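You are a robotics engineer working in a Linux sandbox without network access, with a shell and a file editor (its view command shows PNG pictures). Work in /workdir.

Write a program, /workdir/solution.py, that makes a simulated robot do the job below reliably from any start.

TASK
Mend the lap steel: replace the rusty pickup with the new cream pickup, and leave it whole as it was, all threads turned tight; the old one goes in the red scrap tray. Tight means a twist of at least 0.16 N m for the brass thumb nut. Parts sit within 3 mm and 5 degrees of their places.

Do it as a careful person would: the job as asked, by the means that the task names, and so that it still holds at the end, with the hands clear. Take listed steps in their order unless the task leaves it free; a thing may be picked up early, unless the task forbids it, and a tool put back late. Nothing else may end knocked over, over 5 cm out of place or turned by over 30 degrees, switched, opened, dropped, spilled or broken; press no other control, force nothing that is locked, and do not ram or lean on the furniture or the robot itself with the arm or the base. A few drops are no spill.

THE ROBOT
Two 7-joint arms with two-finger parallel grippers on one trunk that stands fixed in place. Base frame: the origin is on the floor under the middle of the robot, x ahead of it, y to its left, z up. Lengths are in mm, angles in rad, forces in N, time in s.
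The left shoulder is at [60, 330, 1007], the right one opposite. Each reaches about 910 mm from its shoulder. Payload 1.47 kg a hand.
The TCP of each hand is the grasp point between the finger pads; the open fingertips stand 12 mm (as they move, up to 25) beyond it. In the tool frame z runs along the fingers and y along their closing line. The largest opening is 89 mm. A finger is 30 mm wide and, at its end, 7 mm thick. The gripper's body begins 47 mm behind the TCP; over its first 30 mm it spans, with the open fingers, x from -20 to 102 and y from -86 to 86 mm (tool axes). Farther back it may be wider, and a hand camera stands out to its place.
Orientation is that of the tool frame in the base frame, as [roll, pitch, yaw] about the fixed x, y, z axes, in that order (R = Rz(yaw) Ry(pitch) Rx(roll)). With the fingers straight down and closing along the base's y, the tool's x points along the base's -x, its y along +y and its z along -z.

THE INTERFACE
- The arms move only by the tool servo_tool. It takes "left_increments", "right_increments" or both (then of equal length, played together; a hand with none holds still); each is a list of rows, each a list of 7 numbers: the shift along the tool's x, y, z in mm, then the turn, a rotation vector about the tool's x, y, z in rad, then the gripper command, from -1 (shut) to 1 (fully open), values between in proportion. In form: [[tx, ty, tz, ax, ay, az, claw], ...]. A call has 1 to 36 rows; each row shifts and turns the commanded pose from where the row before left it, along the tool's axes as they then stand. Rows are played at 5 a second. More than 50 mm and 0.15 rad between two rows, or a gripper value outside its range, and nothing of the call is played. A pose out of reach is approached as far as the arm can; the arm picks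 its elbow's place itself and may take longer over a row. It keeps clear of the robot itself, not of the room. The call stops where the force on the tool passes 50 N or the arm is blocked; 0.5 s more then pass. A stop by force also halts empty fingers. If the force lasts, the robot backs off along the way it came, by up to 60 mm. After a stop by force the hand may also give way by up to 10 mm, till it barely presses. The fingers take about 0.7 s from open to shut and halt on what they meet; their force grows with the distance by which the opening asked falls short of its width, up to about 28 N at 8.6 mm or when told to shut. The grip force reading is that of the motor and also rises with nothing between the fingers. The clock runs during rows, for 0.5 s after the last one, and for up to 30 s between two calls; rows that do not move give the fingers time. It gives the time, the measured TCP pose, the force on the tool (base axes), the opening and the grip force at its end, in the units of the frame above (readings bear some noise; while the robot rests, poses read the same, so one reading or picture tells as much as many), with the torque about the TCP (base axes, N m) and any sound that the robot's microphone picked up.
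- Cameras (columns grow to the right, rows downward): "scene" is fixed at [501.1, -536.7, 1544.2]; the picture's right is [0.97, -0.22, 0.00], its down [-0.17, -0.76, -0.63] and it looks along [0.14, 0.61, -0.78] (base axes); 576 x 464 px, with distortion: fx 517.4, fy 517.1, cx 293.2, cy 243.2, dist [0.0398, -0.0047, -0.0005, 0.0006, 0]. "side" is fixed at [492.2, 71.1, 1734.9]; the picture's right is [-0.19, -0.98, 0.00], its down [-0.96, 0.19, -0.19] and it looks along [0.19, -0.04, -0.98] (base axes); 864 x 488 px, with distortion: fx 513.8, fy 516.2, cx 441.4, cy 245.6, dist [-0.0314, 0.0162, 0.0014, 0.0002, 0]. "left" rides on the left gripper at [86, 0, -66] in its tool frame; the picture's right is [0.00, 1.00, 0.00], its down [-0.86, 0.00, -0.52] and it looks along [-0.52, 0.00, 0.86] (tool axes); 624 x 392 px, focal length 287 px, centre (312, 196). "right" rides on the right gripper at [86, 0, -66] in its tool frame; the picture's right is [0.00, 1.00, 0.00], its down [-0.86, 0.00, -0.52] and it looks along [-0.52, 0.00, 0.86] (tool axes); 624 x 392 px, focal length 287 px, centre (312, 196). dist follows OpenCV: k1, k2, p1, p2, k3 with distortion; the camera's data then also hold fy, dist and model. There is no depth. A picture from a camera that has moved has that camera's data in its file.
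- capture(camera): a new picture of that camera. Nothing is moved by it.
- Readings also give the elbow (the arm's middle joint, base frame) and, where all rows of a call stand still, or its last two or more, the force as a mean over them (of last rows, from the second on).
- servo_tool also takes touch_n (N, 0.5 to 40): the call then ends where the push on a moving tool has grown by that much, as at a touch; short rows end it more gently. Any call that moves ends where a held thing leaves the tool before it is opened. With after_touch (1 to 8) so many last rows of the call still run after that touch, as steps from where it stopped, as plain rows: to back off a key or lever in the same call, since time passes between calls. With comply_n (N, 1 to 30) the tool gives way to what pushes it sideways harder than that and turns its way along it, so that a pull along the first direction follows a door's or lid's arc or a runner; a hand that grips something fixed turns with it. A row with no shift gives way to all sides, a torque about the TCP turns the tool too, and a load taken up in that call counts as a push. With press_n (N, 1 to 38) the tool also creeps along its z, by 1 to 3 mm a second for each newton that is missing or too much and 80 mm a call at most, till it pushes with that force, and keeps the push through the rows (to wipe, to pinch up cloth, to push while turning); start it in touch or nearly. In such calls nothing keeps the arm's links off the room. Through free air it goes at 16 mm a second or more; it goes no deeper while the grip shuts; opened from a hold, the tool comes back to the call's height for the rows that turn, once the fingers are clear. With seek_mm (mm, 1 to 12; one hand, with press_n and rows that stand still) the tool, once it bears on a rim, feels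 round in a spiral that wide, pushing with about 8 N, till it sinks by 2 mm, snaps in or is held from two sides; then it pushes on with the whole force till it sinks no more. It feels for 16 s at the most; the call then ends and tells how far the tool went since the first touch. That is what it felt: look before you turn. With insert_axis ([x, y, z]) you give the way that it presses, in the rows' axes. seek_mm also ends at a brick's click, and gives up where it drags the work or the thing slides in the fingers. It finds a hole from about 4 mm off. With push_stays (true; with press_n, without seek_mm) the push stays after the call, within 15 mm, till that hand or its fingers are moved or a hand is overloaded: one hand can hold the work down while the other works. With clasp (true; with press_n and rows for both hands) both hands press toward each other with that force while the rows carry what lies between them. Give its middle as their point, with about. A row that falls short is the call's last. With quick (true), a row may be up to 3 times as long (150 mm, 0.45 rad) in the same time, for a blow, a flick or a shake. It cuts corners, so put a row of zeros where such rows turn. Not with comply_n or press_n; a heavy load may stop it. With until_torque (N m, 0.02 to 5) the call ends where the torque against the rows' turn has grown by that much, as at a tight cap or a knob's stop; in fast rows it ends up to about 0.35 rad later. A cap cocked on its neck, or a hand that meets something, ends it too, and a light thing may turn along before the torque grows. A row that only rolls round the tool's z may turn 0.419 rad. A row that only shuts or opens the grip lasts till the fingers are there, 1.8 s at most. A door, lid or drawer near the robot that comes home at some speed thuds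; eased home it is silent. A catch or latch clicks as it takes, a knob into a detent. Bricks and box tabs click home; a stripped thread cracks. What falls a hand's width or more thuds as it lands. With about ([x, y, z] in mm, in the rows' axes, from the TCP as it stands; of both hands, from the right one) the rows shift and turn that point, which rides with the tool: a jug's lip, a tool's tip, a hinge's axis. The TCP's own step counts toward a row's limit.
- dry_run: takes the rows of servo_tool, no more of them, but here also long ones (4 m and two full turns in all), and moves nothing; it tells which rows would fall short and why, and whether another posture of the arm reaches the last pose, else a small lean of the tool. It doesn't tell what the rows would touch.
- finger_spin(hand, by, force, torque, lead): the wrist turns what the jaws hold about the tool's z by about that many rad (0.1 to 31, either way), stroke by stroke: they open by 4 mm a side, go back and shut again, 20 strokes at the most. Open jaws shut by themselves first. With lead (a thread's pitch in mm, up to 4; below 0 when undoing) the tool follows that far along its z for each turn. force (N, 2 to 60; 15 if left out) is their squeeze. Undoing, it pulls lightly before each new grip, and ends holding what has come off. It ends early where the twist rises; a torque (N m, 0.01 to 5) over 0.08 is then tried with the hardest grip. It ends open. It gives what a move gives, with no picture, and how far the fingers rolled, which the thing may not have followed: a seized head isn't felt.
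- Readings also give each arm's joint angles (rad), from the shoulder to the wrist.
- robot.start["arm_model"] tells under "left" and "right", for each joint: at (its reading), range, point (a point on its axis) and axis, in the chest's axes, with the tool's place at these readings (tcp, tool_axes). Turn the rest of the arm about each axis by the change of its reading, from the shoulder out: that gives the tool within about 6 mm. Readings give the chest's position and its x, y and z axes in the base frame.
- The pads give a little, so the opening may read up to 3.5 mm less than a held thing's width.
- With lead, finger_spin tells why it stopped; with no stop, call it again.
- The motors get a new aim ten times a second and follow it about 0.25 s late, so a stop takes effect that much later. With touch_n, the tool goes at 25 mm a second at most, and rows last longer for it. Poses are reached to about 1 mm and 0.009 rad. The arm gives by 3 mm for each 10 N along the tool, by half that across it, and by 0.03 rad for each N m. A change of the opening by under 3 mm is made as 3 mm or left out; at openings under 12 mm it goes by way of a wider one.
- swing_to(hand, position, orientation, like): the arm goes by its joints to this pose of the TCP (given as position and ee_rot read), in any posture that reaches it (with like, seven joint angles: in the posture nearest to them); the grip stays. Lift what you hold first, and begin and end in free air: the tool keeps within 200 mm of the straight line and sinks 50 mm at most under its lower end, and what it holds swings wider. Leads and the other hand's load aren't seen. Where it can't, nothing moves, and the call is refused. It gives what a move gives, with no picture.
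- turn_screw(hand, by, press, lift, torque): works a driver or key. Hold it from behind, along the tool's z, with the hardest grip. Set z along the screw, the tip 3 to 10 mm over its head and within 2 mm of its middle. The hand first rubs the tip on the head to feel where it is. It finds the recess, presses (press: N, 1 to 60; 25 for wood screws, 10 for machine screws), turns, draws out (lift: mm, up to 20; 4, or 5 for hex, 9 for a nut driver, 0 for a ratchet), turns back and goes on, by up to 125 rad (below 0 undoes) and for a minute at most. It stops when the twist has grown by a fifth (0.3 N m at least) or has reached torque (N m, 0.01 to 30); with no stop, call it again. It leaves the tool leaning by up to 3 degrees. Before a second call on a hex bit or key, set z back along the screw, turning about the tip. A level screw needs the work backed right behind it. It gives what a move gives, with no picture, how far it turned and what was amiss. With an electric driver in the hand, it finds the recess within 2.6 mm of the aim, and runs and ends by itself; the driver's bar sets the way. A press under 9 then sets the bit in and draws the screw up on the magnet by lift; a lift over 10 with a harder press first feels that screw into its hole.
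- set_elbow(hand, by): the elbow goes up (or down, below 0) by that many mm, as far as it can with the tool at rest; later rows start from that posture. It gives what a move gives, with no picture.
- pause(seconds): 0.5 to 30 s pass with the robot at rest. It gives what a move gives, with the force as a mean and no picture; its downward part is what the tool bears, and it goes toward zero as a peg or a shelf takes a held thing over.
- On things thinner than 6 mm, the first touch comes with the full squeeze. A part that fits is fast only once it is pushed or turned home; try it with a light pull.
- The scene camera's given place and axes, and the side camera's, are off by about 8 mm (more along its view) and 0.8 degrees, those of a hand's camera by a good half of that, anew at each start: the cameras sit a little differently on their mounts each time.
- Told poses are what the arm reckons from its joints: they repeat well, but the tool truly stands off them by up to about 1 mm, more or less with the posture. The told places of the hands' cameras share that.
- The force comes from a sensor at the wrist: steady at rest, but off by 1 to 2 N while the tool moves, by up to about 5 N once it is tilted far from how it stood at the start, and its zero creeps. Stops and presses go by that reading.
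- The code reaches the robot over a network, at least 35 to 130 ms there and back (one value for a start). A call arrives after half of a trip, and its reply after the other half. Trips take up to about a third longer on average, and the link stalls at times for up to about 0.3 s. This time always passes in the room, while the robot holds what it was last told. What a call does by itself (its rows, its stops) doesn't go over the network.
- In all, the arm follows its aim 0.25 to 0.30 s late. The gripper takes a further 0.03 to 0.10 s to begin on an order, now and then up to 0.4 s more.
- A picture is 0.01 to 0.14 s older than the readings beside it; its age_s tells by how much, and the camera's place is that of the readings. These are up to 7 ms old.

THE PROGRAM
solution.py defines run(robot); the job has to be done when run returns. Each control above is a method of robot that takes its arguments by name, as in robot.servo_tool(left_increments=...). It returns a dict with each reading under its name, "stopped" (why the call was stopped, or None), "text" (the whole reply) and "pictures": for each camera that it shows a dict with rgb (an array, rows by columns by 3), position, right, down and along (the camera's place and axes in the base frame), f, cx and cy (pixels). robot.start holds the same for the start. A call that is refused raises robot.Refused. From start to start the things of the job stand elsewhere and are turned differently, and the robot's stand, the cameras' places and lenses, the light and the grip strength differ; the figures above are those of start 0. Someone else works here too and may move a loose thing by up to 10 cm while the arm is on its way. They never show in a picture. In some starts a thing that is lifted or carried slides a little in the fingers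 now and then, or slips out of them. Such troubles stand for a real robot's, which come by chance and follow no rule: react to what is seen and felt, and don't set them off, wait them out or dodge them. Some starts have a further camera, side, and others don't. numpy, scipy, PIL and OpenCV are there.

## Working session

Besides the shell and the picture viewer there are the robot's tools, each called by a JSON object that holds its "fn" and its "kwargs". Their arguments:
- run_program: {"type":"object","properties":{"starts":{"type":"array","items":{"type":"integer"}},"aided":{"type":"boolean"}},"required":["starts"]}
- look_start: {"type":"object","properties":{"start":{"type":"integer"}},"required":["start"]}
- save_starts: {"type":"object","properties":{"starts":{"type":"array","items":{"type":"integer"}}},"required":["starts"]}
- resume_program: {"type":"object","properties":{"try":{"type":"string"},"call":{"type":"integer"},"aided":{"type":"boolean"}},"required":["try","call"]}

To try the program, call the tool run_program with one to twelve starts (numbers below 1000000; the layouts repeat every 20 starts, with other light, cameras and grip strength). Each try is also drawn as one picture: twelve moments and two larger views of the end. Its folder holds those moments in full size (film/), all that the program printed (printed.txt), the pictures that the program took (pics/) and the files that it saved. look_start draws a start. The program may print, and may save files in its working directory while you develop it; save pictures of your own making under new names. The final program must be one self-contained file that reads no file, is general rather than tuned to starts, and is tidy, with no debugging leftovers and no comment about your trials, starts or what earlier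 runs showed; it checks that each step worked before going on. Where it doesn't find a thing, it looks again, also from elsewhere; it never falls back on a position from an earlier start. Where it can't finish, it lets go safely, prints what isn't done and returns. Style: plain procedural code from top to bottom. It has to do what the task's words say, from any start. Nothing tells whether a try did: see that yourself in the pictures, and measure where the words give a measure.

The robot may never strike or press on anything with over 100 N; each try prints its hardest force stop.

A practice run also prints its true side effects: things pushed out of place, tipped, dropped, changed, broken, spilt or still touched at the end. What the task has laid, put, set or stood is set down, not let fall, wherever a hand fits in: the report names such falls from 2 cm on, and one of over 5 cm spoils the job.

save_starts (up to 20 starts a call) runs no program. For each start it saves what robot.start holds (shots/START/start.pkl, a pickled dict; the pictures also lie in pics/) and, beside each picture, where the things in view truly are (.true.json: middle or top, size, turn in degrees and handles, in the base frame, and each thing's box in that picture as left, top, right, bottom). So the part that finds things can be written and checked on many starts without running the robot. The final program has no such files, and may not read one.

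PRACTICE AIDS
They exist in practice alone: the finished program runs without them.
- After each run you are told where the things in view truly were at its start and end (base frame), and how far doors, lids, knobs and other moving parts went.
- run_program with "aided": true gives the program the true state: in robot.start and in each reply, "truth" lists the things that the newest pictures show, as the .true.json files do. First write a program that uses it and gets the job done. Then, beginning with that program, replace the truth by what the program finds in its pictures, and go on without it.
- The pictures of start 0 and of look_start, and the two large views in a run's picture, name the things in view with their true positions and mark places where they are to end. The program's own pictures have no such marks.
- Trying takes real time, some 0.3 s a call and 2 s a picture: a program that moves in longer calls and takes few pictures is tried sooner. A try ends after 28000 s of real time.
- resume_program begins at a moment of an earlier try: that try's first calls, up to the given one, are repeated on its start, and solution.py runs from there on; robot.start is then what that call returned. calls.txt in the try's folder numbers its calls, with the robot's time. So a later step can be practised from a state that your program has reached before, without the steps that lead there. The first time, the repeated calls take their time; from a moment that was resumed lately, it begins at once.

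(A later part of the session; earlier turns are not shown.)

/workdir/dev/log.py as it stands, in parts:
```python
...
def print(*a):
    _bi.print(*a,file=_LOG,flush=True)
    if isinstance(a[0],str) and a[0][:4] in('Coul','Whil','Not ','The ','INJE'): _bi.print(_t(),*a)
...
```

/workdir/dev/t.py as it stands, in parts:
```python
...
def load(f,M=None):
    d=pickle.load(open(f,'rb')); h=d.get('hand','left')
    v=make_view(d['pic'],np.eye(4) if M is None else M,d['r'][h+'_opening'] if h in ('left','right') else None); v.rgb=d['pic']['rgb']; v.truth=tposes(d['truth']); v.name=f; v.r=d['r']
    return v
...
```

{"fn": "resume_program", "kwargs": {"try": "036_start209", "call": 63, "aided": true}}

```text
start 209: the program ran to its end; ended at 297 s after 4 calls; force stops 0; side effects: ls rest is still touched; picture: runs/040_start209/film.png
truly, at the start (base frame, mm): new cream pickup middle [556.0, 56.0, 751.0], turned 34.0 degrees; chrome hand rest middle [735.0, 200.0, 794.0], turned -90.0 degrees; brass thumb nut middle [671.0, 200.0, 803.0], turned -90.0 degrees; rusty pickup middle [735.0, 200.0, 783.0], turned -90.0 degrees; scrap top [595.0, -200.0, 744.0], turned -90.0 degrees; red scrap tray middle [595.0, -200.0, 755.0], turned -90.0 degrees; lap steel guitar middle [735.0, -82.0, 768.0], turned -90.0 degrees
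truly, at the end (base frame, mm): new cream pickup middle [556.0, 56.0, 751.0], turned 34.0 degrees; chrome hand rest middle [735.0, 116.0, 803.0], turned -90.0 degrees; brass thumb nut middle [598.0, 269.0, 759.0], turned -47.0 degrees; rusty pickup middle [735.0, 200.0, 783.0], turned -90.0 degrees; scrap top [595.0, -200.0, 744.0], turned -90.0 degrees; lap steel guitar middle [735.0, -81.0, 768.0], turned -90.0 degrees; leaflet middle [1067.0, 41.0, 873.0], turned -89.0 degrees; red scrap tray middle [595.0, -200.0, 755.0], turned -90.0 degrees
 'chrome hand rest', 'centre': [735.0, 116.0, 803.0], 'yaw': -90.0, 'tilt': 0, 'foot_top_z': [791.0, 816.0]}
left {'name': 'brass thumb nut', 'centre': [598.0, 269.0, 759.0], 'yaw': -47.0, 'tilt': 0, 'foot_top_z': [740.0, 777.0]}
left {'name': 'rusty pickup', 'centre': [735.0, 200.0, 783.0], 'yaw': -90.0, 'tilt': 0, 'foot_top_z': [772.0, 794.0]}
left {'name': 'scrap', 'yaw': -90.0}
left {'name': 'lap steel guitar', 'centre': [735.0, -81.0, 768.0], 'yaw': -90.0, 'tilt': 0, 'foot_top_z': [740.0, 796.0]}
left {'name': 'leaflet', 'centre': [1067.0, 41.0, 873.0], 'yaw': -89.0, 'tilt': 0, 'foot_top_z': [740.0, 1005.0]}
left {'name': 'red scrap tray', 'centre': [595.0, -200.0, 755.0], 'yaw': -90.0, 'tilt': 0, 'foot_top_z': [740.0, 770.0]}
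scene {'name': 'new cream pickup', 'centre': [556.0, 56.0, 751.0], 'yaw': 34.0, 'tilt': 0, 'foot_top_z': [740.0, 762.0]}
scene {'name': 'chrome hand rest', 'centre': [735.0, 116.0, 803.0], 'yaw': -90.0, 'tilt': 0, 'foot_top_z': [791.0, 816.0]}
scene {'name': 'brass thumb nut', 'centre': [598.0, 269.0, 759.0], 'yaw': -47.0, 'tilt': 0, 'foot_top_z': [740.0, 777.0]}
scene {'name': 'rusty pickup', 'centre': [735.0, 200.0, 783.0], 'yaw': -90.0, 'tilt': 0, 'foot_top_z': [772.0, 794.0]}
scene {'name': 'scrap', 'yaw': -90.0}
scene {'name': 'lap steel guitar', 'centre': [735.0, -81.0, 768.0], 'yaw': -90.0, 'tilt': 0, 'foot_top_z': [740.0, 796.0]}
scene {'name': 'leaflet', 'centre': [1067.0, 41.0, 873.0], 'yaw': -89.0, 'tilt': 0, 'foot_top_z': [740.0, 1005.0]}
scene {'name': 'red scrap tray', 'centre': [595.0, -200.0, 755.0], 'yaw': -90.0, 'tilt': 0, 'foot_top_z': [740.0, 770.0]}
side {'name': 'new cream pickup', 'centre': [556.0, 56.0, 751.0], 'yaw': 34.0, 'tilt': 0, 'foot_top_z': [740.0, 762.0]}
side {'name': 'chrome hand rest', 'centre': [735.0, 116.0, 803.0], 'yaw': -90.0, 'tilt': 0, 'foot_top_z': [791.0, 816.0]}
side {'name': 'brass thumb nut', 'centre': [598.0, 269.0, 759.0], 'yaw': -47.0, 'tilt': 0, 'foot_top_z': [740.0, 777.0]}
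side {'name': 'rusty pickup', 'centre': [735.0, 200.0, 783.0], 'yaw': -90.0, 'tilt': 0, 'foot_top_z': [772.0, 794.0]}
side {'name': 'scrap', 'yaw': -90.0}
side {'name': 'lap steel guitar', 'centre': [735.0, -81.0, 768.0], 'yaw': -90.0, 'tilt': 0, 'foot_top_z': [740.0, 796.0]}
side {'name': 'leaflet', 'centre': [1067.0, 41.0, 873.0], 'yaw': -89.0, 'tilt': 0, 'foot_top_z': [740.0, 1005.0]}
side {'name': 'red scrap tray', 'centre': [595.0, -200.0, 755.0], 'yaw': -90.0, 'tilt': 0, 'foot_top_z': [740.0, 770.0]}
```

```bash
cd /workdir && for r in 038 039 040; do echo == $r; grep -v "^left {\|^scene {\|^side {" runs/${r}_start209/printed.txt | cut -c1-1500; done; grep -n "2[5-9][0-9] \|3[01][0-9] " runs/037_start209/log.txt | grep -i "MOVE\|STEP" | cut -c1-330 | head -30
```

```text
== 038
t: 291.5
left_position: [734.8, 200.8, 815.8]
left_ee_rot: [3.138, -0.052, 0.002]
left_ft_force: [0.1, 0.1, 0.0]
left_mean force: [-0.65, 0.81, 0.55]
left_moment: [-0.14, -0.07, -0.03]
left_opening: 35.6
left_gripper_force: 27.8
left_joint angles: [0.22, 0.885, -0.045, 1.182, 0.033, 1.025, 0.176]
left_elbow: [314.1, 276.1, 1152.1]
right_position: [560.5, -510.6, 1007.7]
right_ee_rot: [-3.14, -0.005, 0.005]
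right_ft_force: [0.4, 0.1, -0.6]
right_mean force: [0.41, 0.07, -0.57]
right_moment: [0.0, 0.05, -0.02]
right_opening: 88.9
right_gripper_force: 0.0
right_joint angles: [-0.297, 0.185, -0.056, 1.698, 0.014, 1.255, -0.361]
right_elbow: [159.9, -364.0, 1285.0]
left joints allow a turn about the tool's z of: [3.491, -3.142]
chest position: [0.1, 0.1, 1007.1]
chest axes: [[1.0, 0.0, 0.0], [0.0, 1.0, 0.0], [0.0, 0.0, 1.0]]
{'left_position': [734.8, 200.8, 815.8], 'left_ee_rot': [3.138, -0.052, 0.002], 'left_ft_force': [0.1, 0.1, 0.0], 'left_mean force': [-0.65, 0.81, 0.55], 'left_moment': [-0.14, -0.07, -0.03], 'left_opening': 35.6, 'left_gripper_force': 27.8, 'left_joint angles': [0.22, 0.885, -0.045, 1.182, 0.033, 1.025, 0.176], 'left_elbow': [314.1, 276.1, 1152.1], "left joints allow a turn about the tool's z of": [3.491, -3.142]}
{'left_position': [734.7, 200.8, 815.8], 'left_ee_rot': [3.139, -0.054, 0.002], 'left_ft_force': [-0.5, 0.6, 0.3], 'left_mean force': [-0.66, 0.91, 0.9], 'left_moment': [-0.17, -0.02, 0.04], 'left_opening': 35.6, 'left_gripper_force': 28.0, 'left_joint angles': [0.22, 0.883, -0.047, 1.182, 0.033, 1.025, 0.176], 'left_elbow': [314.1, 276.1, 1152.1]}
== 039
t: 293.1
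left_position: [735.0, 201.1, 829.2]
left_ee_rot: [3.138, -0.052, 0.0]
left_ft_force: [-0.5, 1.0, -0.6]
left_moment: [-0.16, -0.05, 0.0]
left_opening: 35.6
left_gripper_force: 28.1
left_joint angles: [0.22, 0.869, -0.047, 1.168, 0.033, 1.054, 0.176]
left_elbow: [312.2, 276.0, 1156.0]
right_position: [560.6, -510.5, 1007.9]
right_ee_rot: [-3.14, -0.005, 0.005]
right_ft_force: [0.4, 0.1, -0.6]
right_moment: [0.01, 0.04, -0.02]
right_opening: 88.9
right_gripper_force: 0.0
right_joint angles: [-0.297, 0.185, -0.056, 1.698, 0.014, 1.255, -0.361]
right_elbow: [160.0, -363.8, 1285.1]
left joints allow a turn about the tool's z of: [3.491, -3.142]
chest position: [0.1, 0.1, 1007.1]
chest axes: [[1.0, 0.0, 0.0], [0.0, 1.0, 0.0], [0.0, 0.0, 1.0]]
{'left_position': [735.0, 201.1, 829.2], 'left_ee_rot': [3.138, -0.052, 0.0], 'left_ft_force': [-0.5, 1.0, -0.6], 'left_moment': [-0.16, -0.05, 0.0], 'left_opening': 35.6, 'left_gripper_force': 28.1, 'left_joint angles': [0.22, 0.869, -0.047, 1.168, 0.033, 1.054, 0.176], 'left_elbow': [312.2, 276.0, 1156.0], "left joints allow a turn about the tool's z of": [3.491, -3.142]}
{'left_position': [735.0, 201.0, 829.3], 'left_ee_rot': [3.138, -0.052, 0.0], 'left_ft_force': [-0.6, 1.0, -0.8], 'left_mean force': [-0.55, 1.03, -0.71], 'left_moment': [-0.16, -0.07, 0.01], 'left_opening': 35.6, 'left_gripper_force': 28.4, 'left_joint angles': [0.22, 0.869, -0.047, 1.168, 0.033, 1.054, 0.176], 'left_elbow': [312.2, 276.0, 1156.0]}
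== 040
t: 295.7
left_position: [735.1, 116.2, 824.4]
left_ee_rot: [3.138, -0.052, 0.0]
left_ft_force: [-0.6, 1.0, -1.0]
left_moment: [-0.15, -0.07, 0.01]
left_opening: 35.6
left_gripper_force: 28.1
left_joint angles: [0.33, 0.986, -0.038, 0.974, 0.019, 1.131, 0.302]
left_elbow: [319.2, 243.0, 1125.0]
right_position: [560.6, -510.5, 1007.9]
right_ee_rot: [-3.14, -0.005, 0.005]
right_ft_force: [0.5, 0.1, -0.6]
right_moment: [0.02, 0.05, -0.01]
right_opening: 88.9
right_gripper_force: 0.0
right_joint angles: [-0.297, 0.185, -0.056, 1.698, 0.014, 1.255, -0.361]
right_elbow: [160.0, -363.8, 1285.1]
left joints allow a turn about the tool's z of: [3.665, -2.967]
chest position: [0.1, 0.1, 1007.1]
chest axes: [[1.0, 0.0, 0.0], [0.0, 1.0, 0.0], [0.0, 0.0, 1.0]]
{'left_position': [735.1, 116.2, 824.4], 'left_ee_rot': [3.138, -0.052, 0.0], 'left_ft_force': [-0.6, 1.0, -1.0], 'left_moment': [-0.15, -0.07, 0.01], 'left_opening': 35.6, 'left_gripper_force': 28.1, 'left_joint angles': [0.33, 0.986, -0.038, 0.974, 0.019, 1.131, 0.302], 'left_elbow': [319.2, 243.0, 1125.0], "left joints allow a turn about the tool's z of": [3.665, -2.967]}
{'left_position': [735.1, 116.4, 824.3], 'left_ee_rot': [3.138, -0.052, 0.0], 'left_ft_force': [-0.5, 1.1, -0.6], 'left_mean force': [-0.51, 1.02, -0.54], 'left_moment': [-0.17, -0.05, 0.01], 'left_opening': 35.6, 'left_gripper_force': 28.4, 'left_joint angles': [0.33, 0.986, -0.038, 0.974, 0.021, 1.131, 0.302], 'left_elbow': [319.2, 243.0, 1125.0]}
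24:       fit tray [ 596.3 -200.4  738.8   -0.     0.3   89.6] moved 3.7 sup 0.99 merit 258 marks -1.00 col 0.89 | true [595.0, -200.0, 740.0] -90.0 0
63:  253    MOVE left 5 {'touch_n': 12} goal [ 671.   200.2  859.2 -179.8    0.1  158.3] got [ 670.7  199.8  859.3 -179.7    0.2  158.3] F [-0.8  0.8 -0.7] M [-130. -100.    0.] op 23.7 27.9 J [ 0.6  0.7 -0.5  1.5  0.3  1.1  2.8] | t: 252.7 left_position: [670.7, 199.8, 859.3] left_ee_rot: [-3.136, 0.004, 2.763] left_ft_force: [
64:  258    MOVE left 23 {} goal [578.  288.  829.5 180.   -0.   -4.6] got [ 577.7  287.6  829.9 -179.9    0.1   -4.5] F [-0.5  0.6 -0.5] M [-100.  -50.   10.] op 23.7 27.5 J [ 0.1  0.3 -0.   2.   0.   0.8 -0. ] | t: 257.9 left_position: [577.7, 287.6, 829.9] left_ee_rot: [-3.139, 0.002, -0.079] left_ft_force: [-0.5, 0.6, -0.5] 
68:  259    MOVE left 1 {} goal [578.5 288.6 830.  180.    0.   -4.6] got [ 578.7  289.1  829.5 -179.9    0.1   -4.5] F [-0.6  0.7 -0.3] M [-110.  -70.    0.] op 23.7 28.0 J [ 0.1  0.3 -0.   2.   0.   0.8 -0. ] | t: 258.9 left_position: [578.7, 289.1, 829.5] left_ee_rot: [-3.139, 0.002, -0.079] left_ft_force: [-0.6, 0.7, -0.3] l
69:  261    MOVE left 7 {'touch_n': 4} goal [578.5 288.6 803.7 180.    0.   -4.6] got [ 578.3  288.3  803.6 -179.9    0.1   -4.5] F [-0.5  0.6 -0.3] M [-100.  -50.   10.] op 23.7 28.6 J [ 0.1  0.4 -0.   2.   0.   0.7 -0. ] | t: 260.8 left_position: [578.3, 288.3, 803.6] left_ee_rot: [-3.139, 0.002, -0.079] left_ft_force: [-0.5, 
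71:  264    MOVE left 13 {'touch_n': 4} goal [578.5 288.6 784.7 180.    0.   -4.6] got [ 578.9  288.7  790.3 -179.9    0.1   -4.5] F [-0.6  0.8 -0.1] M [-120. -110.    0.] op 23.7 27.9 J [ 0.1  0.4 -0.   2.   0.   0.7 -0. ] | t: 263.7 left_position: [578.9, 288.7, 790.3] left_ee_rot: [-3.139, 0.002, -0.079] left_ft_force: [-0.6,
73:  266    MOVE left 5 {} goal [ 578.6  288.6  790.3 -180.     0.    -4.6] got [ 578.9  288.7  790.3 -179.9    0.1   -4.5] F [-0.8  0.7  0.1] M [-120. -100.   10.] op 40.8 0.1 J [ 0.1  0.4 -0.   2.   0.   0.7 -0. ] | t: 265.5 left_position: [578.9, 288.7, 790.3] left_ee_rot: [-3.139, 0.002, -0.079] left_ft_force: [-0.8, 0.7, 0.
74:  267    MOVE left 4 {} goal [ 578.7  288.6  830.3 -179.9    0.1   -4.6] got [ 578.1  288.5  830.5 -179.9    0.    -4.5] F [-0.7  0.6  0. ] M [-100.  -80.   10.] op 40.8 0.0 J [ 0.1  0.3 -0.   2.   0.   0.8 -0. ] | t: 267.0 left_position: [578.1, 288.5, 830.5] left_ee_rot: [-3.139, 0.0, -0.079] left_ft_force: [-0.7, 0.6, 0.0]
77:  267 STEP take the hand rest off
80:  268    MOVE left 3 {} goal [ 578.5  288.6  875.  -179.9    0.    -4.6] got [ 578.5  288.7  874.4 -179.9    0.1   -4.5] F [-0.6  0.7 -0.5] M [-110.  -70.   10.] op 40.8 0.1 J [ 0.1  0.3 -0.   2.   0.   0.9 -0. ] | t: 268.3 left_position: [578.5, 288.7, 874.4] left_ee_rot: [-3.139, 0.002, -0.079] left_ft_force: [-0.6, 0.7, -0
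81:  270    MOVE left 6 {} goal [ 733.   199.8  875.  -179.9   -3.     0.1] got [731.9 198.1 875.5 179.7  -3.   -0.5] F [-0.6  0.4  0. ] M [-80. -80.  20.] op 52.8 0.1 J [ 0.2  0.8 -0.   1.1 -0.   1.1  0.2] | t: 270.1 left_position: [731.9, 198.1, 875.5] left_ee_rot: [3.136, -0.052, -0.009] left_ft_force: [-0.6, 0.4, 0.0] left_m
82:  271    MOVE left 1 {} goal [ 733.   199.8  856.3 -179.9   -3.     0.1] got [732.9 199.8 856.7 179.7  -3.    0. ] F [-0.4  0.7 -0.5] M [-110.  -50.    0.] op 52.8 0.0 J [ 0.2  0.8 -0.   1.2 -0.   1.1  0.2] | t: 271.0 left_position: [732.9, 199.8, 856.7] left_ee_rot: [3.137, -0.053, 0.0] left_ft_force: [-0.4, 0.7, -0.5] left_
85:  272    MOVE left 1 {} goal [733.3 199.7 846.  179.9  -2.9   0. ] got [733.1 199.3 847.2 179.7  -3.1   0. ] F [-0.3  0.9  0.3] M [-150.  -20.    0.] op 52.8 0.1 J [ 0.2  0.8 -0.   1.2 -0.   1.1  0.2] | t: 271.9 left_position: [733.1, 199.3, 847.2] left_ee_rot: [3.136, -0.054, 0.0] left_ft_force: [-0.3, 0.9, 0.3] left_moment:
86:  274    MOVE left 7 {'touch_n': 5} goal [734.9 199.7 816.1 179.9  -2.9   0. ] got [734.4 199.6 817.1 179.7  -3.1   0. ] F [-0.5  0.5 -0.1] M [-90. -50.  10.] op 52.8 0.1 J [ 0.2  0.9 -0.   1.2 -0.   1.   0.2] | t: 273.9 left_position: [734.4, 199.6, 817.1] left_ee_rot: [3.136, -0.054, 0.0] left_ft_force: [-0.5, 0.5, -0.1] le
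87:  276    MOVE left 5 {} goal [734.7 199.7 816.4 179.9  -3.    0. ] got [734.5 199.7 816.3 179.9  -3.    0. ] F [-0.8  0.6 -0.3] M [ -90. -100.   10.] op 35.6 28.4 J [ 0.2  0.9 -0.   1.2 -0.   1.   0.2] | t: 275.7 left_position: [734.5, 199.7, 816.3] left_ee_rot: [3.14, -0.053, 0.0] left_ft_force: [-0.8, 0.6, -0.3] left_mean f
88:  277    MOVE left 5 {'touch_n': 12} goal [734.7 199.7 830.4 179.9  -3.    0. ] got [734.7 199.6 830.5 179.9  -3.    0. ] F [-0.7  0.6 -0.6] M [-90. -80.  10.] op 35.6 28.3 J [ 0.2  0.9 -0.   1.2 -0.   1.1  0.2] | t: 277.2 left_position: [734.7, 199.6, 830.5] left_ee_rot: [3.14, -0.053, 0.0] left_ft_force: [-0.7, 0.6, -0.6] l
89:  280    MOVE left 10 {} goal [734.9 115.7 825.4 179.9  -2.9   0. ] got [734.8 115.9 826.2 179.9  -3.    0. ] F [-0.5  0.8 -0.9] M [-120.  -60.    0.] op 35.6 27.5 J [ 0.3  1.  -0.   1.  -0.   1.1  0.3] | t: 279.8 left_position: [734.8, 115.9, 826.2] left_ee_rot: [3.14, -0.053, 0.0] left_ft_force: [-0.5, 0.8, -0.9] left_momen
94:  281    MOVE left 1 {} goal [ 734.5  116.3  826.3 -180.    -2.8   -0.1] got [734.8 116.1 825.8 179.9  -3.    0. ] F [-0.5  0.7 -0.8] M [-120.  -60.    0.] op 35.6 28.2 J [ 0.3  1.  -0.   1.  -0.   1.1  0.3] | t: 280.9 left_position: [734.8, 116.1, 825.8] left_ee_rot: [3.14, -0.053, 0.0] left_ft_force: [-0.5, 0.7, -0.8] left_
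96:  284    MOVE left 11 {'touch_n': 4} goal [ 734.5  116.3  810.1 -180.    -2.8   -0.1] got [ 734.8  116.1  816.  -179.9   -3.     0.1] F [-1.   1.2  0.1] M [-160. -130.   20.] op 35.6 27.9 J [ 0.3  1.  -0.   1.  -0.   1.1  0.3] | t: 283.5 left_position: [734.8, 116.1, 816.0] left_ee_rot: [-3.14, -0.052, 0.002] left_ft_force: [
98:  285    MOVE left 5 {} goal [ 734.6  116.2  816.  -180.    -2.8   -0. ] got [734.3 116.4 816.3 180.   -2.5   0.1] F [-0.6  1.   0.3] M [-160.  -70.   10.] op 52.8 0.1 J [ 0.3  1.   0.   1.  -0.   1.1  0.3] | t: 285.3 left_position: [734.3, 116.4, 816.3] left_ee_rot: [-3.142, -0.043, 0.002] left_ft_force: [-0.6, 1.0, 0.3] lef
99:  287    MOVE left 4 {} goal [ 732.6  116.3  856.  -180.    -2.7    0. ] got [731.9 116.4 855.9 180.   -2.5   0.1] F [-0.7  0.8  0. ] M [-130.  -70.   10.] op 52.8 0.1 J [ 0.3  1.   0.   0.9 -0.   1.2  0.3] | t: 286.7 left_position: [731.9, 116.4, 855.9] left_ee_rot: [-3.142, -0.043, 0.002] left_ft_force: [-0.7, 0.8, 0.0] lef
102:  287 STEP put the old pickup in the tray
106:  288    MOVE left 1 {} goal [ 732.4  116.3  875.  -180.    -2.6    0.1] got [732.7 116.8 874.2 180.   -2.5   0.1] F [-0.7  0.8 -0.7] M [-130.  -80.   10.] op 52.8 0.1 J [ 0.3  0.9  0.   0.9 -0.   1.3  0.3] | t: 287.8 left_position: [732.7, 116.8, 874.2] left_ee_rot: [-3.142, -0.043, 0.002] left_ft_force: [-0.7, 0.8, -0.7] l
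107:  289    MOVE left 3 {} goal [734.6 200.1 875.  179.9   0.   -0. ] got [ 734.6  199.7  875.7 -179.9    0.    -0.1] F [-0.7  1.1  0. ] M [-160.  -90.   20.] op 40.8 0.0 J [ 0.2  0.9 -0.   1.   0.   1.3  0.2] | t: 289.1 left_position: [734.6, 199.7, 875.7] left_ee_rot: [-3.14, 0.0, -0.001] left_ft_force: [-0.7, 1.1, 0.0] left_
108:  290    MOVE left 1 {} goal [734.6 200.1 848.8 179.9   0.   -0. ] got [ 735.7  199.7  851.9 -180.    -0.2   -0.1] F [-0.2  0.8  0.9] M [-140.  -30.    0.] op 40.8 0.0 J [ 0.2  0.9 -0.   1.   0.   1.2  0.2] | t: 290.0 left_position: [735.7, 199.7, 851.9] left_ee_rot: [3.142, -0.004, -0.002] left_ft_force: [-0.2, 0.8, 0.9] le
111:  291    MOVE left 1 {} goal [734.7 200.  838.5 179.9  -0.    0. ] got [733.6 199.9 836.  179.9   0.   -0.1] F [-0.7  0.9  0.4] M [-140.  -80.   20.] op 40.8 0.1 J [ 0.2  0.9 -0.   1.1  0.   1.2  0.2] | t: 290.9 left_position: [733.6, 199.9, 836.0] left_ee_rot: [3.14, 0.0, -0.002] left_ft_force: [-0.7, 0.9, 0.4] left_moment:
112:  293    MOVE left 6 {'touch_n': 5} goal [734.8 200.  808.5 179.9  -0.    0. ] got [734.2 200.5 808.3 179.9   0.   -0.1] F [-0.6  0.8  0.4] M [-120.  -70.   20.] op 40.8 0.0 J [ 0.2  0.9 -0.   1.1  0.   1.1  0.2] | t: 292.7 left_position: [734.2, 200.5, 808.3] left_ee_rot: [3.14, 0.0, -0.002] left_ft_force: [-0.6, 0.8, 0.4] 
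113:  295    MOVE left 5 {} goal [734.6 200.1 808.4 179.9  -0.   -0. ] got [734.2 200.3 808.5 179.9   0.    0.4] F [-0.7  0.3  0.6] M [-130.  -80.   20.] op 23.9 28.1 J [ 0.2  0.9 -0.   1.1  0.   1.1  0.2] | t: 294.7 left_position: [734.2, 200.3, 808.5] left_ee_rot: [3.14, 0.0, 0.007] left_ft_force: [-0.7, 0.3, 0.6] left_mean fo
114:  296    MOVE left 5 {'touch_n': 12} goal [734.5 200.2 822.4 179.9  -0.    0.1] got [735.1 200.3 821.9 179.9   0.1   0.4] F [-0.3  0.1 -1. ] M [-20. -30.  20.] op 23.9 28.3 J [ 0.2  0.9 -0.   1.1  0.   1.2  0.2] | t: 296.2 left_position: [735.1, 200.3, 821.9] left_ee_rot: [3.14, 0.002, 0.007] left_ft_force: [-0.3, 0.1, -1.0]
116:  298    MOVE left 4 {} goal [735.1 172.3 827.8 179.9   0.1   0.4] got [ 734.7  172.3  827.  -180.     0.1    0.4] F [-1.   0.5 -0.1] M [-100. -120.   20.] op 0.0 18.5 J [0.2 1.  0.  1.  0.  1.2 0.2] | t: 297.5 left_position: [734.7, 172.3, 827.0] left_ee_rot: [3.142, 0.002, 0.007] left_ft_force: [-1.0, 0.5, -0.1] left_momen
```

```bash
cd /workdir && cat > solution.py <<'E'
import numpy as np
def run(robot):
    s=robot.start
    print(s['stopped'], s['text'][:300].replace('\n',' '), '...', s['text'][-400:].replace('\n',' '))
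    for c in ('left','scene'):
        r=robot.capture(camera=c)
E
diff runs/036_start209/solution.py good/v1.py && echo same; cat runs/036_start209/printed.txt | head -5; python3 - <<'E'
import json
for n in ['072','086']:
    d=json.load(open(f'/workdir/runs/036_start209/pics/{n}_left.json')); print(d)
E
```

```text
same
Could not yet take the nut off: the nut slipped from the fingers.
Could not yet take the hand rest off: the left arm did not get there (it fell short).
While setting down: the left arm did not get there (it fell short).
Could not yet take the hand rest off: the hand rest is nowhere to be seen.
Could not yet take the hand rest off: the hand rest is nowhere to be seen.
{'position': [815.5, 200.6, 926.7], 'right': [0.0001, -1.0, -0.0043], 'down': [-0.8815, -0.0021, 0.4722], 'along': [-0.4722, 0.0038, -0.8815], 'f': 287.3, 'cx': 312.0, 'cy': 196.0, 'age_s': 0.024}
{'position': [616.3, 454.6, 975.7], 'right': [0.99, -0.1413, -0.0065], 'down': [-0.1177, -0.849, 0.5151], 'along': [-0.0783, -0.5092, -0.8571], 'f': 287.3, 'cx': 312.0, 'cy': 196.0, 'age_s': 0.021}
```

{"fn": "resume_program", "kwargs": {"try": "036_start209", "call": 64, "aided": false}}

```text
start 209: the program ran to its end; ended at 303 s after 2 calls; force stops 0; side effects: ls body was pushed out of place; ls body is still touched; ls rest is still touched; picture: runs/041_start209/film.png
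truly, at the start (base frame, mm): new cream pickup middle [556.0, 56.0, 751.0], turned 34.0 degrees; chrome hand rest middle [735.0, 200.0, 794.0], turned -90.0 degrees; brass thumb nut middle [671.0, 200.0, 803.0], turned -90.0 degrees; rusty pickup middle [735.0, 200.0, 783.0], turned -90.0 degrees; scrap top [595.0, -200.0, 744.0], turned -90.0 degrees; red scrap tray middle [595.0, -200.0, 755.0], turned -90.0 degrees; lap steel guitar middle [735.0, -82.0, 768.0], turned -90.0 degrees
truly, at the end (base frame, mm): new cream pickup middle [556.0, 56.0, 751.0], turned 34.0 degrees; chrome hand rest middle [602.0, 374.0, 796.0], turned -85.0 degrees; brass thumb nut middle [589.0, 273.0, 760.0], turned -30.0 degrees; rusty pickup middle [665.0, 355.0, 783.0], turned -82.0 degrees; scrap top [595.0, -200.0, 744.0], turned -90.0 degrees; lap steel guitar middle [706.0, 77.0, 768.0], turned -82.0 degrees; red scrap tray middle [595.0, -200.0, 755.0], turned -90.0 degrees
None t: 303.1 left_position: [598.9, 374.2, 816.3] left_ee_rot: [3.126, -0.063, 0.098] left_ft_force: [3.3, -6.8, 12.8] left_moment: [-0.18, -0.55, -0.2] left_opening: 35.6 left_gripper_force: 28.1 left_joint angles: [0.012, 0.394, -0.103, 2.005, 0.087, 0.681, -0.052] left_elbow: [221.2, 334.0, 1257.0] r ... ight_ft_force: [0.3, 0.1, -0.3] right_moment: [-0.01, 0.02, -0.01] right_opening: 88.9 right_gripper_force: 0.0 right_joint angles: [-0.297, 0.185, -0.056, 1.698, 0.014, 1.255, -0.361] right_elbow: [160.0, -363.8, 1285.1] left joints allow a turn about the tool's z of: [3.665, -3.665] chest position: [-0.1, -0.2, 1007.1] chest axes: [[1.0, 0.0, 0.0002], [0.0, 1.0, 0.0004], [-0.0002, -0.0004, 1.0]]
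```

{"fn": "resume_program", "kwargs": {"try": "036_start209", "call": 66, "aided": false}}

```text
start 209: the program ran to its end; ended at 306 s after 2 calls; force stops 0; side effects: ls body was pushed out of place; ls body is still touched; picture: runs/042_start209/film.png
truly, at the start (base frame, mm): new cream pickup middle [556.0, 56.0, 751.0], turned 34.0 degrees; chrome hand rest middle [735.0, 200.0, 794.0], turned -90.0 degrees; brass thumb nut middle [671.0, 200.0, 803.0], turned -90.0 degrees; rusty pickup middle [735.0, 200.0, 783.0], turned -90.0 degrees; scrap top [595.0, -200.0, 744.0], turned -90.0 degrees; red scrap tray middle [595.0, -200.0, 755.0], turned -90.0 degrees; lap steel guitar middle [735.0, -82.0, 768.0], turned -90.0 degrees
truly, at the end (base frame, mm): new cream pickup middle [556.0, 56.0, 751.0], turned 34.0 degrees; chrome hand rest middle [602.0, 372.0, 785.0], turned -84.0 degrees; brass thumb nut middle [589.0, 273.0, 760.0], turned -30.0 degrees; rusty pickup middle [665.0, 355.0, 783.0], turned -82.0 degrees; scrap top [595.0, -200.0, 744.0], turned -90.0 degrees; lap steel guitar middle [706.0, 77.0, 768.0], turned -82.0 degrees; red scrap tray middle [595.0, -200.0, 755.0], turned -90.0 degrees
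None t: 306.2 left_position: [599.2, 374.2, 813.8] left_ee_rot: [3.124, -0.066, 0.1] left_ft_force: [-0.2, 0.3, 3.1] left_mean force: [-1.02, -0.16, 1.26] left_moment: [-0.18, -0.11, -0.01] left_opening: 53.3 left_gripper_force: 0.0 left_joint angles: [0.012, 0.398, -0.103, 2.009, 0.091, 0.672, -0.052] l ... 0.4] right_mean force: [0.24, 0.18, -0.32] right_moment: [-0.02, 0.02, 0.0] right_opening: 88.9 right_gripper_force: 0.0 right_joint angles: [-0.297, 0.185, -0.056, 1.698, 0.014, 1.255, -0.361] right_elbow: [159.9, -364.0, 1285.0] left joints allow a turn about the tool's z of: [3.665, -3.665] chest position: [0.1, 0.1, 1007.1] chest axes: [[1.0, 0.0, 0.0], [0.0, 1.0, 0.0001], [0.0, -0.0001, 1.0]]
```

{"fn": "resume_program", "kwargs": {"try": "036_start209", "call": 70, "aided": false}}

```text
start 209: the program ran to its end; ended at 313 s after 2 calls; force stops 0; side effects: ls body was pushed out of place; picture: runs/043_start209/film.png
truly, at the start (base frame, mm): new cream pickup middle [556.0, 56.0, 751.0], turned 34.0 degrees; chrome hand rest middle [735.0, 200.0, 794.0], turned -90.0 degrees; brass thumb nut middle [671.0, 200.0, 803.0], turned -90.0 degrees; rusty pickup middle [735.0, 200.0, 783.0], turned -90.0 degrees; scrap top [595.0, -200.0, 744.0], turned -90.0 degrees; red scrap tray middle [595.0, -200.0, 755.0], turned -90.0 degrees; lap steel guitar middle [735.0, -82.0, 768.0], turned -90.0 degrees
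truly, at the end (base frame, mm): new cream pickup middle [556.0, 56.0, 751.0], turned 34.0 degrees; chrome hand rest middle [602.0, 372.0, 785.0], turned -84.0 degrees; brass thumb nut middle [589.0, 273.0, 760.0], turned -30.0 degrees; rusty pickup middle [665.0, 355.0, 783.0], turned -82.0 degrees; scrap top [595.0, -200.0, 744.0], turned -90.0 degrees; lap steel guitar middle [706.0, 77.0, 768.0], turned -82.0 degrees; red scrap tray middle [595.0, -200.0, 755.0], turned -90.0 degrees
None t: 312.9 left_position: [604.0, 369.6, 909.2] left_ee_rot: [-3.137, 0.002, 1.43] left_ft_force: [-0.7, 0.6, 0.4] left_moment: [-0.1, -0.08, 0.03] left_opening: 88.9 left_gripper_force: 0.1 left_joint angles: [-0.021, 0.309, -0.059, 1.815, 0.021, 1.025, 1.342] left_elbow: [199.2, 336.0, 1270.0] right ... right_ft_force: [0.3, 0.3, -0.2] right_moment: [-0.03, 0.04, -0.01] right_opening: 88.9 right_gripper_force: 0.0 right_joint angles: [-0.297, 0.185, -0.056, 1.698, 0.014, 1.255, -0.361] right_elbow: [160.0, -363.8, 1285.1] left joints allow a turn about the tool's z of: [4.538, -1.745] chest position: [-0.0, 0.2, 1007.1] chest axes: [[1.0, 0.0, 0.0001], [0.0, 1.0, -0.0001], [-0.0001, 0.0001, 1.0]]
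```

{"fn": "resume_program", "kwargs": {"try": "036_start209", "call": 57, "aided": false}}

```text
start 209: the program ran to its end; ended at 287 s after 2 calls; force stops 0; side effects: none; picture: runs/044_start209/film.png
truly, at the start (base frame, mm): new cream pickup middle [556.0, 56.0, 751.0], turned 34.0 degrees; chrome hand rest middle [735.0, 200.0, 794.0], turned -90.0 degrees; brass thumb nut middle [671.0, 200.0, 803.0], turned -90.0 degrees; rusty pickup middle [735.0, 200.0, 783.0], turned -90.0 degrees; scrap top [595.0, -200.0, 744.0], turned -90.0 degrees; red scrap tray middle [595.0, -200.0, 755.0], turned -90.0 degrees; lap steel guitar middle [735.0, -82.0, 768.0], turned -90.0 degrees
truly, at the end (base frame, mm): new cream pickup middle [556.0, 56.0, 751.0], turned 34.0 degrees; chrome hand rest middle [735.0, 200.0, 794.0], turned -90.0 degrees; brass thumb nut middle [598.0, 269.0, 759.0], turned -47.0 degrees; rusty pickup middle [735.0, 200.0, 783.0], turned -90.0 degrees; scrap top [595.0, -200.0, 744.0], turned -90.0 degrees; lap steel guitar middle [735.0, -81.0, 768.0], turned -90.0 degrees; leaflet middle [1067.0, 41.0, 873.0], turned -89.0 degrees; red scrap tray middle [595.0, -200.0, 755.0], turned -90.0 degrees
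None t: 286.6 left_position: [733.0, 200.5, 855.8] left_ee_rot: [-3.137, -0.052, 0.0] left_ft_force: [-1.1, 0.6, -0.1] left_moment: [-0.1, -0.14, 0.01] left_opening: 52.8 left_gripper_force: 0.1 left_joint angles: [0.227, 0.834, -0.052, 1.15, 0.028, 1.108, 0.182] left_elbow: [307.2, 276.0, 1165.0] right_ ...  -0.005, 0.005] right_ft_force: [0.3, 0.0, -0.5] right_moment: [0.02, 0.01, -0.01] right_opening: 88.9 right_gripper_force: 0.0 right_joint angles: [-0.297, 0.185, -0.056, 1.698, 0.014, 1.255, -0.361] right_elbow: [160.0, -363.8, 1285.1] left joints allow a turn about the tool's z of: [3.491, -3.142] chest position: [0.1, 0.1, 1007.1] chest axes: [[1.0, 0.0, 0.0], [0.0, 1.0, 0.0], [0.0, 0.0, 1.0]]
```

```bash
cd /workdir && ls runs/043_start209/pics runs/044_start209/pics runs/040_start209/pics; for r in 043 044; do cat runs/${r}_start209/pics/*_left.json | tail -1; echo; done; python3 - <<'E'
from PIL import Image
import glob
fs=['runs/036_start209/pics/072_left.png',sorted(glob.glob('runs/044_start209/pics/*_left.png'))[-1],sorted(glob.glob('runs/040_start209/pics/*_left.png'))[-1],'runs/036_start209/pics/086_left.png',sorted(glob.glob('runs/043_start209/pics/*_left.png'))[-1],sorted(glob.glob('runs/041_start209/pics/*_left.png'))[-1]]
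W,H=624,392
sheet=Image.new('RGB',(W*3,H*2))
for i,n in enumerate(fs):
    sheet.paste(Image.open(n),(W*(i%3),H*(i//3)))
sheet.save('dev/sheet209.png')
E
```

```text
runs/040_start209/pics:
081_left.json
081_left.png
082_scene.json
082_scene.png
083_side.json
083_side.png

runs/043_start209/pics:
089_left.json
089_left.png
090_scene.json
090_scene.png

runs/044_start209/pics:
073_left.json
073_left.png
074_scene.json
074_scene.png
{"position": [616.3, 455.2, 976.0], "right": [0.99, -0.1413, -0.0054], "down": [-0.1181, -0.8469, 0.5185], "along": [-0.0778, -0.5128, -0.855], "f": 287.3, "cx": 312.0, "cy": 196.0, "age_s": 0.044}
{"position": [815.4, 200.3, 926.8], "right": [0.0002, -1.0, -0.0042], "down": [-0.8816, -0.0022, 0.472], "along": [-0.472, 0.0037, -0.8816], "f": 287.3, "cx": 312.0, "cy": 196.0, "age_s": 0.047}
```

View /workdir/dev/sheet209.png

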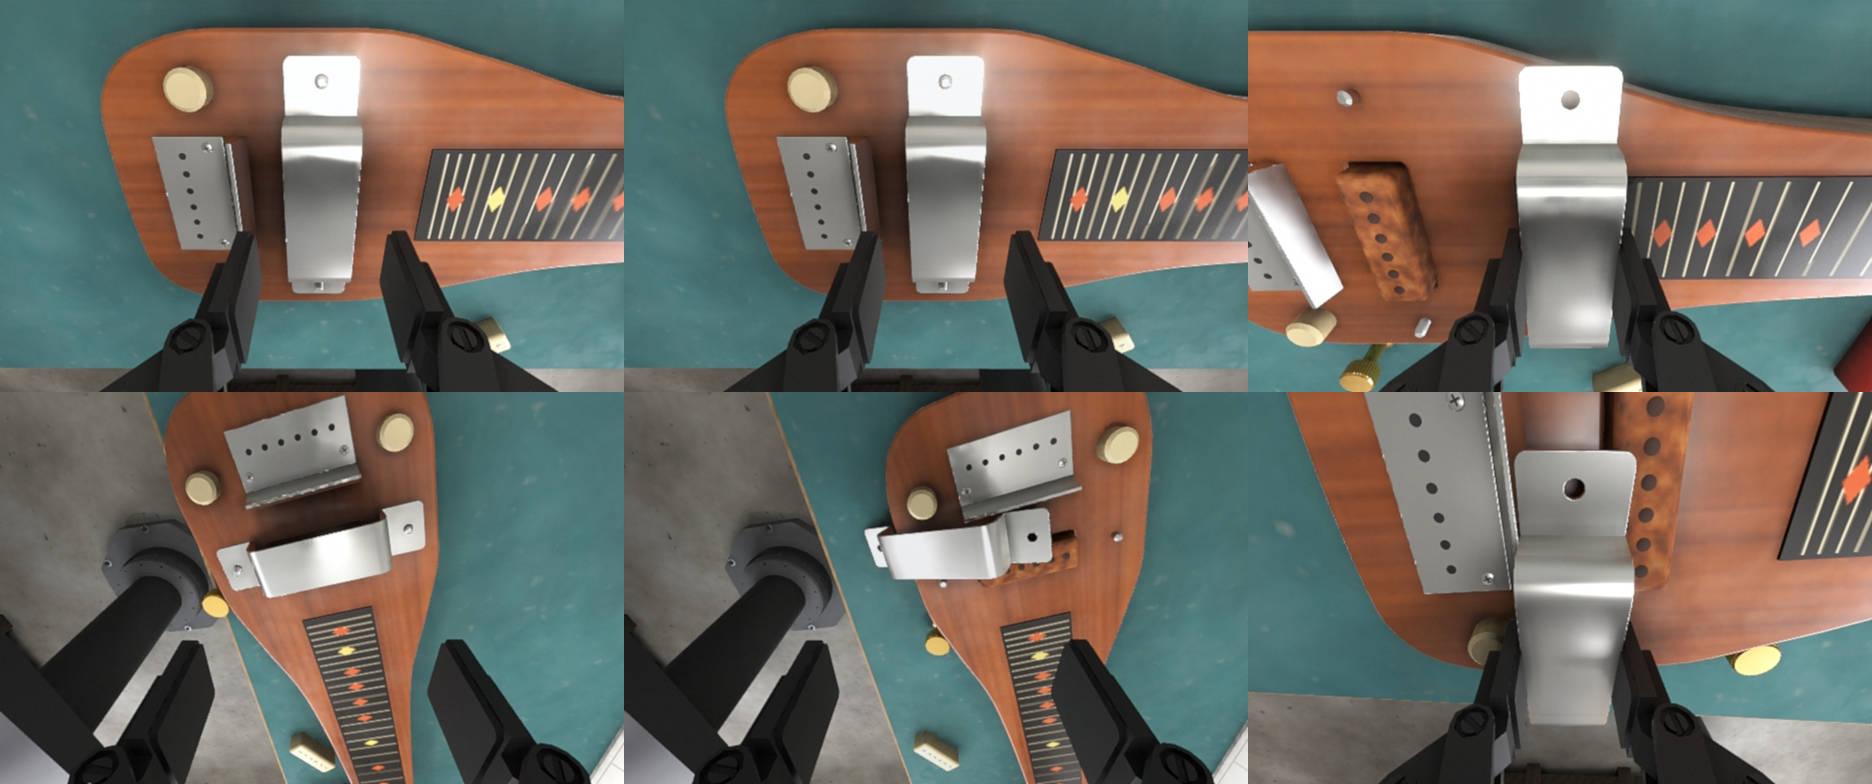

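```bash
cd /workdir && cat > solution.py <<'E'
import numpy as np
from scipy.spatial.transform import Rotation as R
def run(robot):
    st={'r':robot.start}
    def go(d,n,op,tag,**o):
        r=st['r']; M=R.from_euler('xyz',r['left_ee_rot']).as_matrix()
        t=(M.T@np.array(d,float)/n).tolist()
        r=st['r']=robot.servo_tool(left_increments=[t+[0,0,0,2*op/89-1]]*n,**o)
        print(tag,r['t'],r['left_position'],r['left_ee_rot'],'F',r['left_ft_force'],'M',r['left_moment'],r['left_opening'],r['left_gripper_force'],(r['stopped'] or '')[:90])
    def truth():
        r=robot.capture(camera='scene')
        print('    ',[(t['name'][-6:],t['centre'],t['yaw'],t['tilt']) for t in r['truth'] if t['name'][-4:] in('rest','itar')])
    p=np.array(robot.start['left_position'])
    go(np.array([734.8,200.3,815.8+13.5])-p,6,53,'down')
    go([0,0,0],5,0,'shut'); truth()
    go([0,0,7],3,0,'lift',touch_n=5); truth()
    for n in (2,3,4,5,7):
        go([0,-25,0],3,0,'tow %d'%n,touch_n=n); truth()
        go([0,25,0],3,0,'back %d'%n,touch_n=n); truth()
    for n in (3,4,5):
        go([-25,0,0],3,0,'tow x %d'%n,touch_n=n); truth()
        go([25,0,0],3,0,'back x %d'%n,touch_n=n); truth()
    go([0,-84,0],9,0,'plain'); truth()
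    go([0,0,-12],2,0,'press'); truth()
E
```

```text
(no output)
```

{"fn": "resume_program", "kwargs": {"try": "036_start209", "call": 57, "aided": true}}

```text
start 209: the program ran to its end; ended at 318 s after 41 calls; force stops 0; side effects: ls body was pushed out of place; ls rest is still touched; picture: runs/045_start209/film.png
truly, at the start (base frame, mm): new cream pickup middle [556.0, 56.0, 751.0], turned 34.0 degrees; chrome hand rest middle [735.0, 200.0, 794.0], turned -90.0 degrees; brass thumb nut middle [671.0, 200.0, 803.0], turned -90.0 degrees; rusty pickup middle [735.0, 200.0, 783.0], turned -90.0 degrees; scrap top [595.0, -200.0, 744.0], turned -90.0 degrees; red scrap tray middle [595.0, -200.0, 755.0], turned -90.0 degrees; lap steel guitar middle [735.0, -82.0, 768.0], turned -90.0 degrees
truly, at the end (base frame, mm): new cream pickup middle [556.0, 56.0, 751.0], turned 34.0 degrees; chrome hand rest middle [744.0, 129.0, 800.0], turned -89.0 degrees; brass thumb nut middle [598.0, 269.0, 759.0], turned -47.0 degrees; rusty pickup middle [734.0, 113.0, 783.0], turned -89.0 degrees; scrap top [595.0, -200.0, 744.0], turned -90.0 degrees; lap steel guitar middle [737.0, -168.0, 768.0], turned -89.0 degrees; leaflet middle [1067.0, 41.0, 873.0], turned -89.0 degrees; red scrap tray middle [595.0, -200.0, 755.0], turned -90.0 degrees
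.0 [737.9, 221.5, 838.7] [-3.129, -0.058, 0.007] F [-0.7, 3.5, -0.9] M [0.0, -0.07, -0.17] 2.3 24.0 stopped in row 3 (left hand): the force on the tool changed by as much as was asked; the c
     [('d rest', [737.0, 211.0, 804.0], -67.0, 87), ('guitar', [735.0, -85.0, 768.0], -90.0, 0)]
tow x 3 305.5 [724.9, 221.4, 840.2] [-3.131, -0.058, 0.007] F [-0.5, 2.3, -0.5] M [0.0, -0.08, -0.08] 2.1 24.6 stopped in row 3 (left hand): the force on the tool changed by as much as was asked; the c
     [('d rest', [724.0, 210.0, 805.0], -62.0, 87), ('guitar', [734.0, -86.0, 768.0], -90.0, 0)]
back x 3 307.1 [738.5, 221.0, 838.8] [-3.124, -0.052, 0.004] F [-1.4, 3.1, -0.1] M [-0.03, -0.09, -0.05] 2.1 24.6 stopped in row 3 (left hand): the force on the tool changed by as much as was asked; the c
     [('d rest', [737.0, 210.0, 804.0], -62.0, 87), ('guitar', [734.0, -86.0, 768.0], -90.0, 0)]
tow x 4 308.8 [722.0, 220.8, 839.3] [-3.131, -0.065, 0.007] F [-0.1, 2.7, -0.9] M [0.0, -0.07, -0.06] 2.1 24.8 stopped in row 3 (left hand): the force on the tool changed by as much as was asked; the c
     [('d rest', [721.0, 210.0, 804.0], -72.0, 87), ('guitar', [733.0, -86.0, 768.0], -90.0, 0)]
back x 4 310.6 [742.5, 220.5, 839.3] [-3.124, -0.052, 0.006] F [-1.0, 3.1, 0.1] M [0.03, 0.0, -0.01] 2.1 24.6 stopped in row 3 (left hand): the force on the tool changed by as much as was asked; the c
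     [('d rest', [742.0, 210.0, 804.0], -63.0, 87), ('guitar', [733.0, -86.0, 768.0], -90.0, 0)]
tow x 5 312.6 [720.9, 220.4, 839.8] [-3.127, -0.058, 0.007] F [-1.4, 3.0, 0.2] M [0.01, -0.08, 0.01] 2.1 24.0 stopped in row 3 (left hand): the force on the tool changed by as much as was asked; the c
     [('d rest', [720.0, 210.0, 805.0], -66.0, 87), ('guitar', [733.0, -86.0, 768.0], -89.0, 0)]
back x 5 314.5 [741.4, 220.2, 839.0] [-3.128, -0.054, 0.006] F [-1.0, 2.9, -1.1] M [-0.12, -0.15, -0.06] 2.1 24.3 stopped in row 3 (left hand): the force on the tool changed by as much as was asked; the c
     [('d rest', [740.0, 210.0, 804.0], -63.0, 87), ('guitar', [733.0, -86.0, 768.0], -90.0, 0)]
plain 316.9 [742.6, 139.4, 840.0] [-3.123, -0.057, 0.011] F [-0.5, 5.7, 0.5] M [0.12, -0.06, -0.05] 2.9 24.4 
     [('d rest', [741.0, 130.0, 804.0], -80.0, 82), ('guitar', [736.0, -165.0, 768.0], -89.0, 0)]
press 317.9 [744.3, 139.9, 835.1] [-3.128, -0.071, 0.01] F [-3.1, 7.7, 8.2] M [0.0, -0.19, -0.06] 2.1 24.3 
     [('d rest', [744.0, 129.0, 800.0], -89.0, 89), ('guitar', [737.0, -168.0, 768.0], -89.0, 0)]
```

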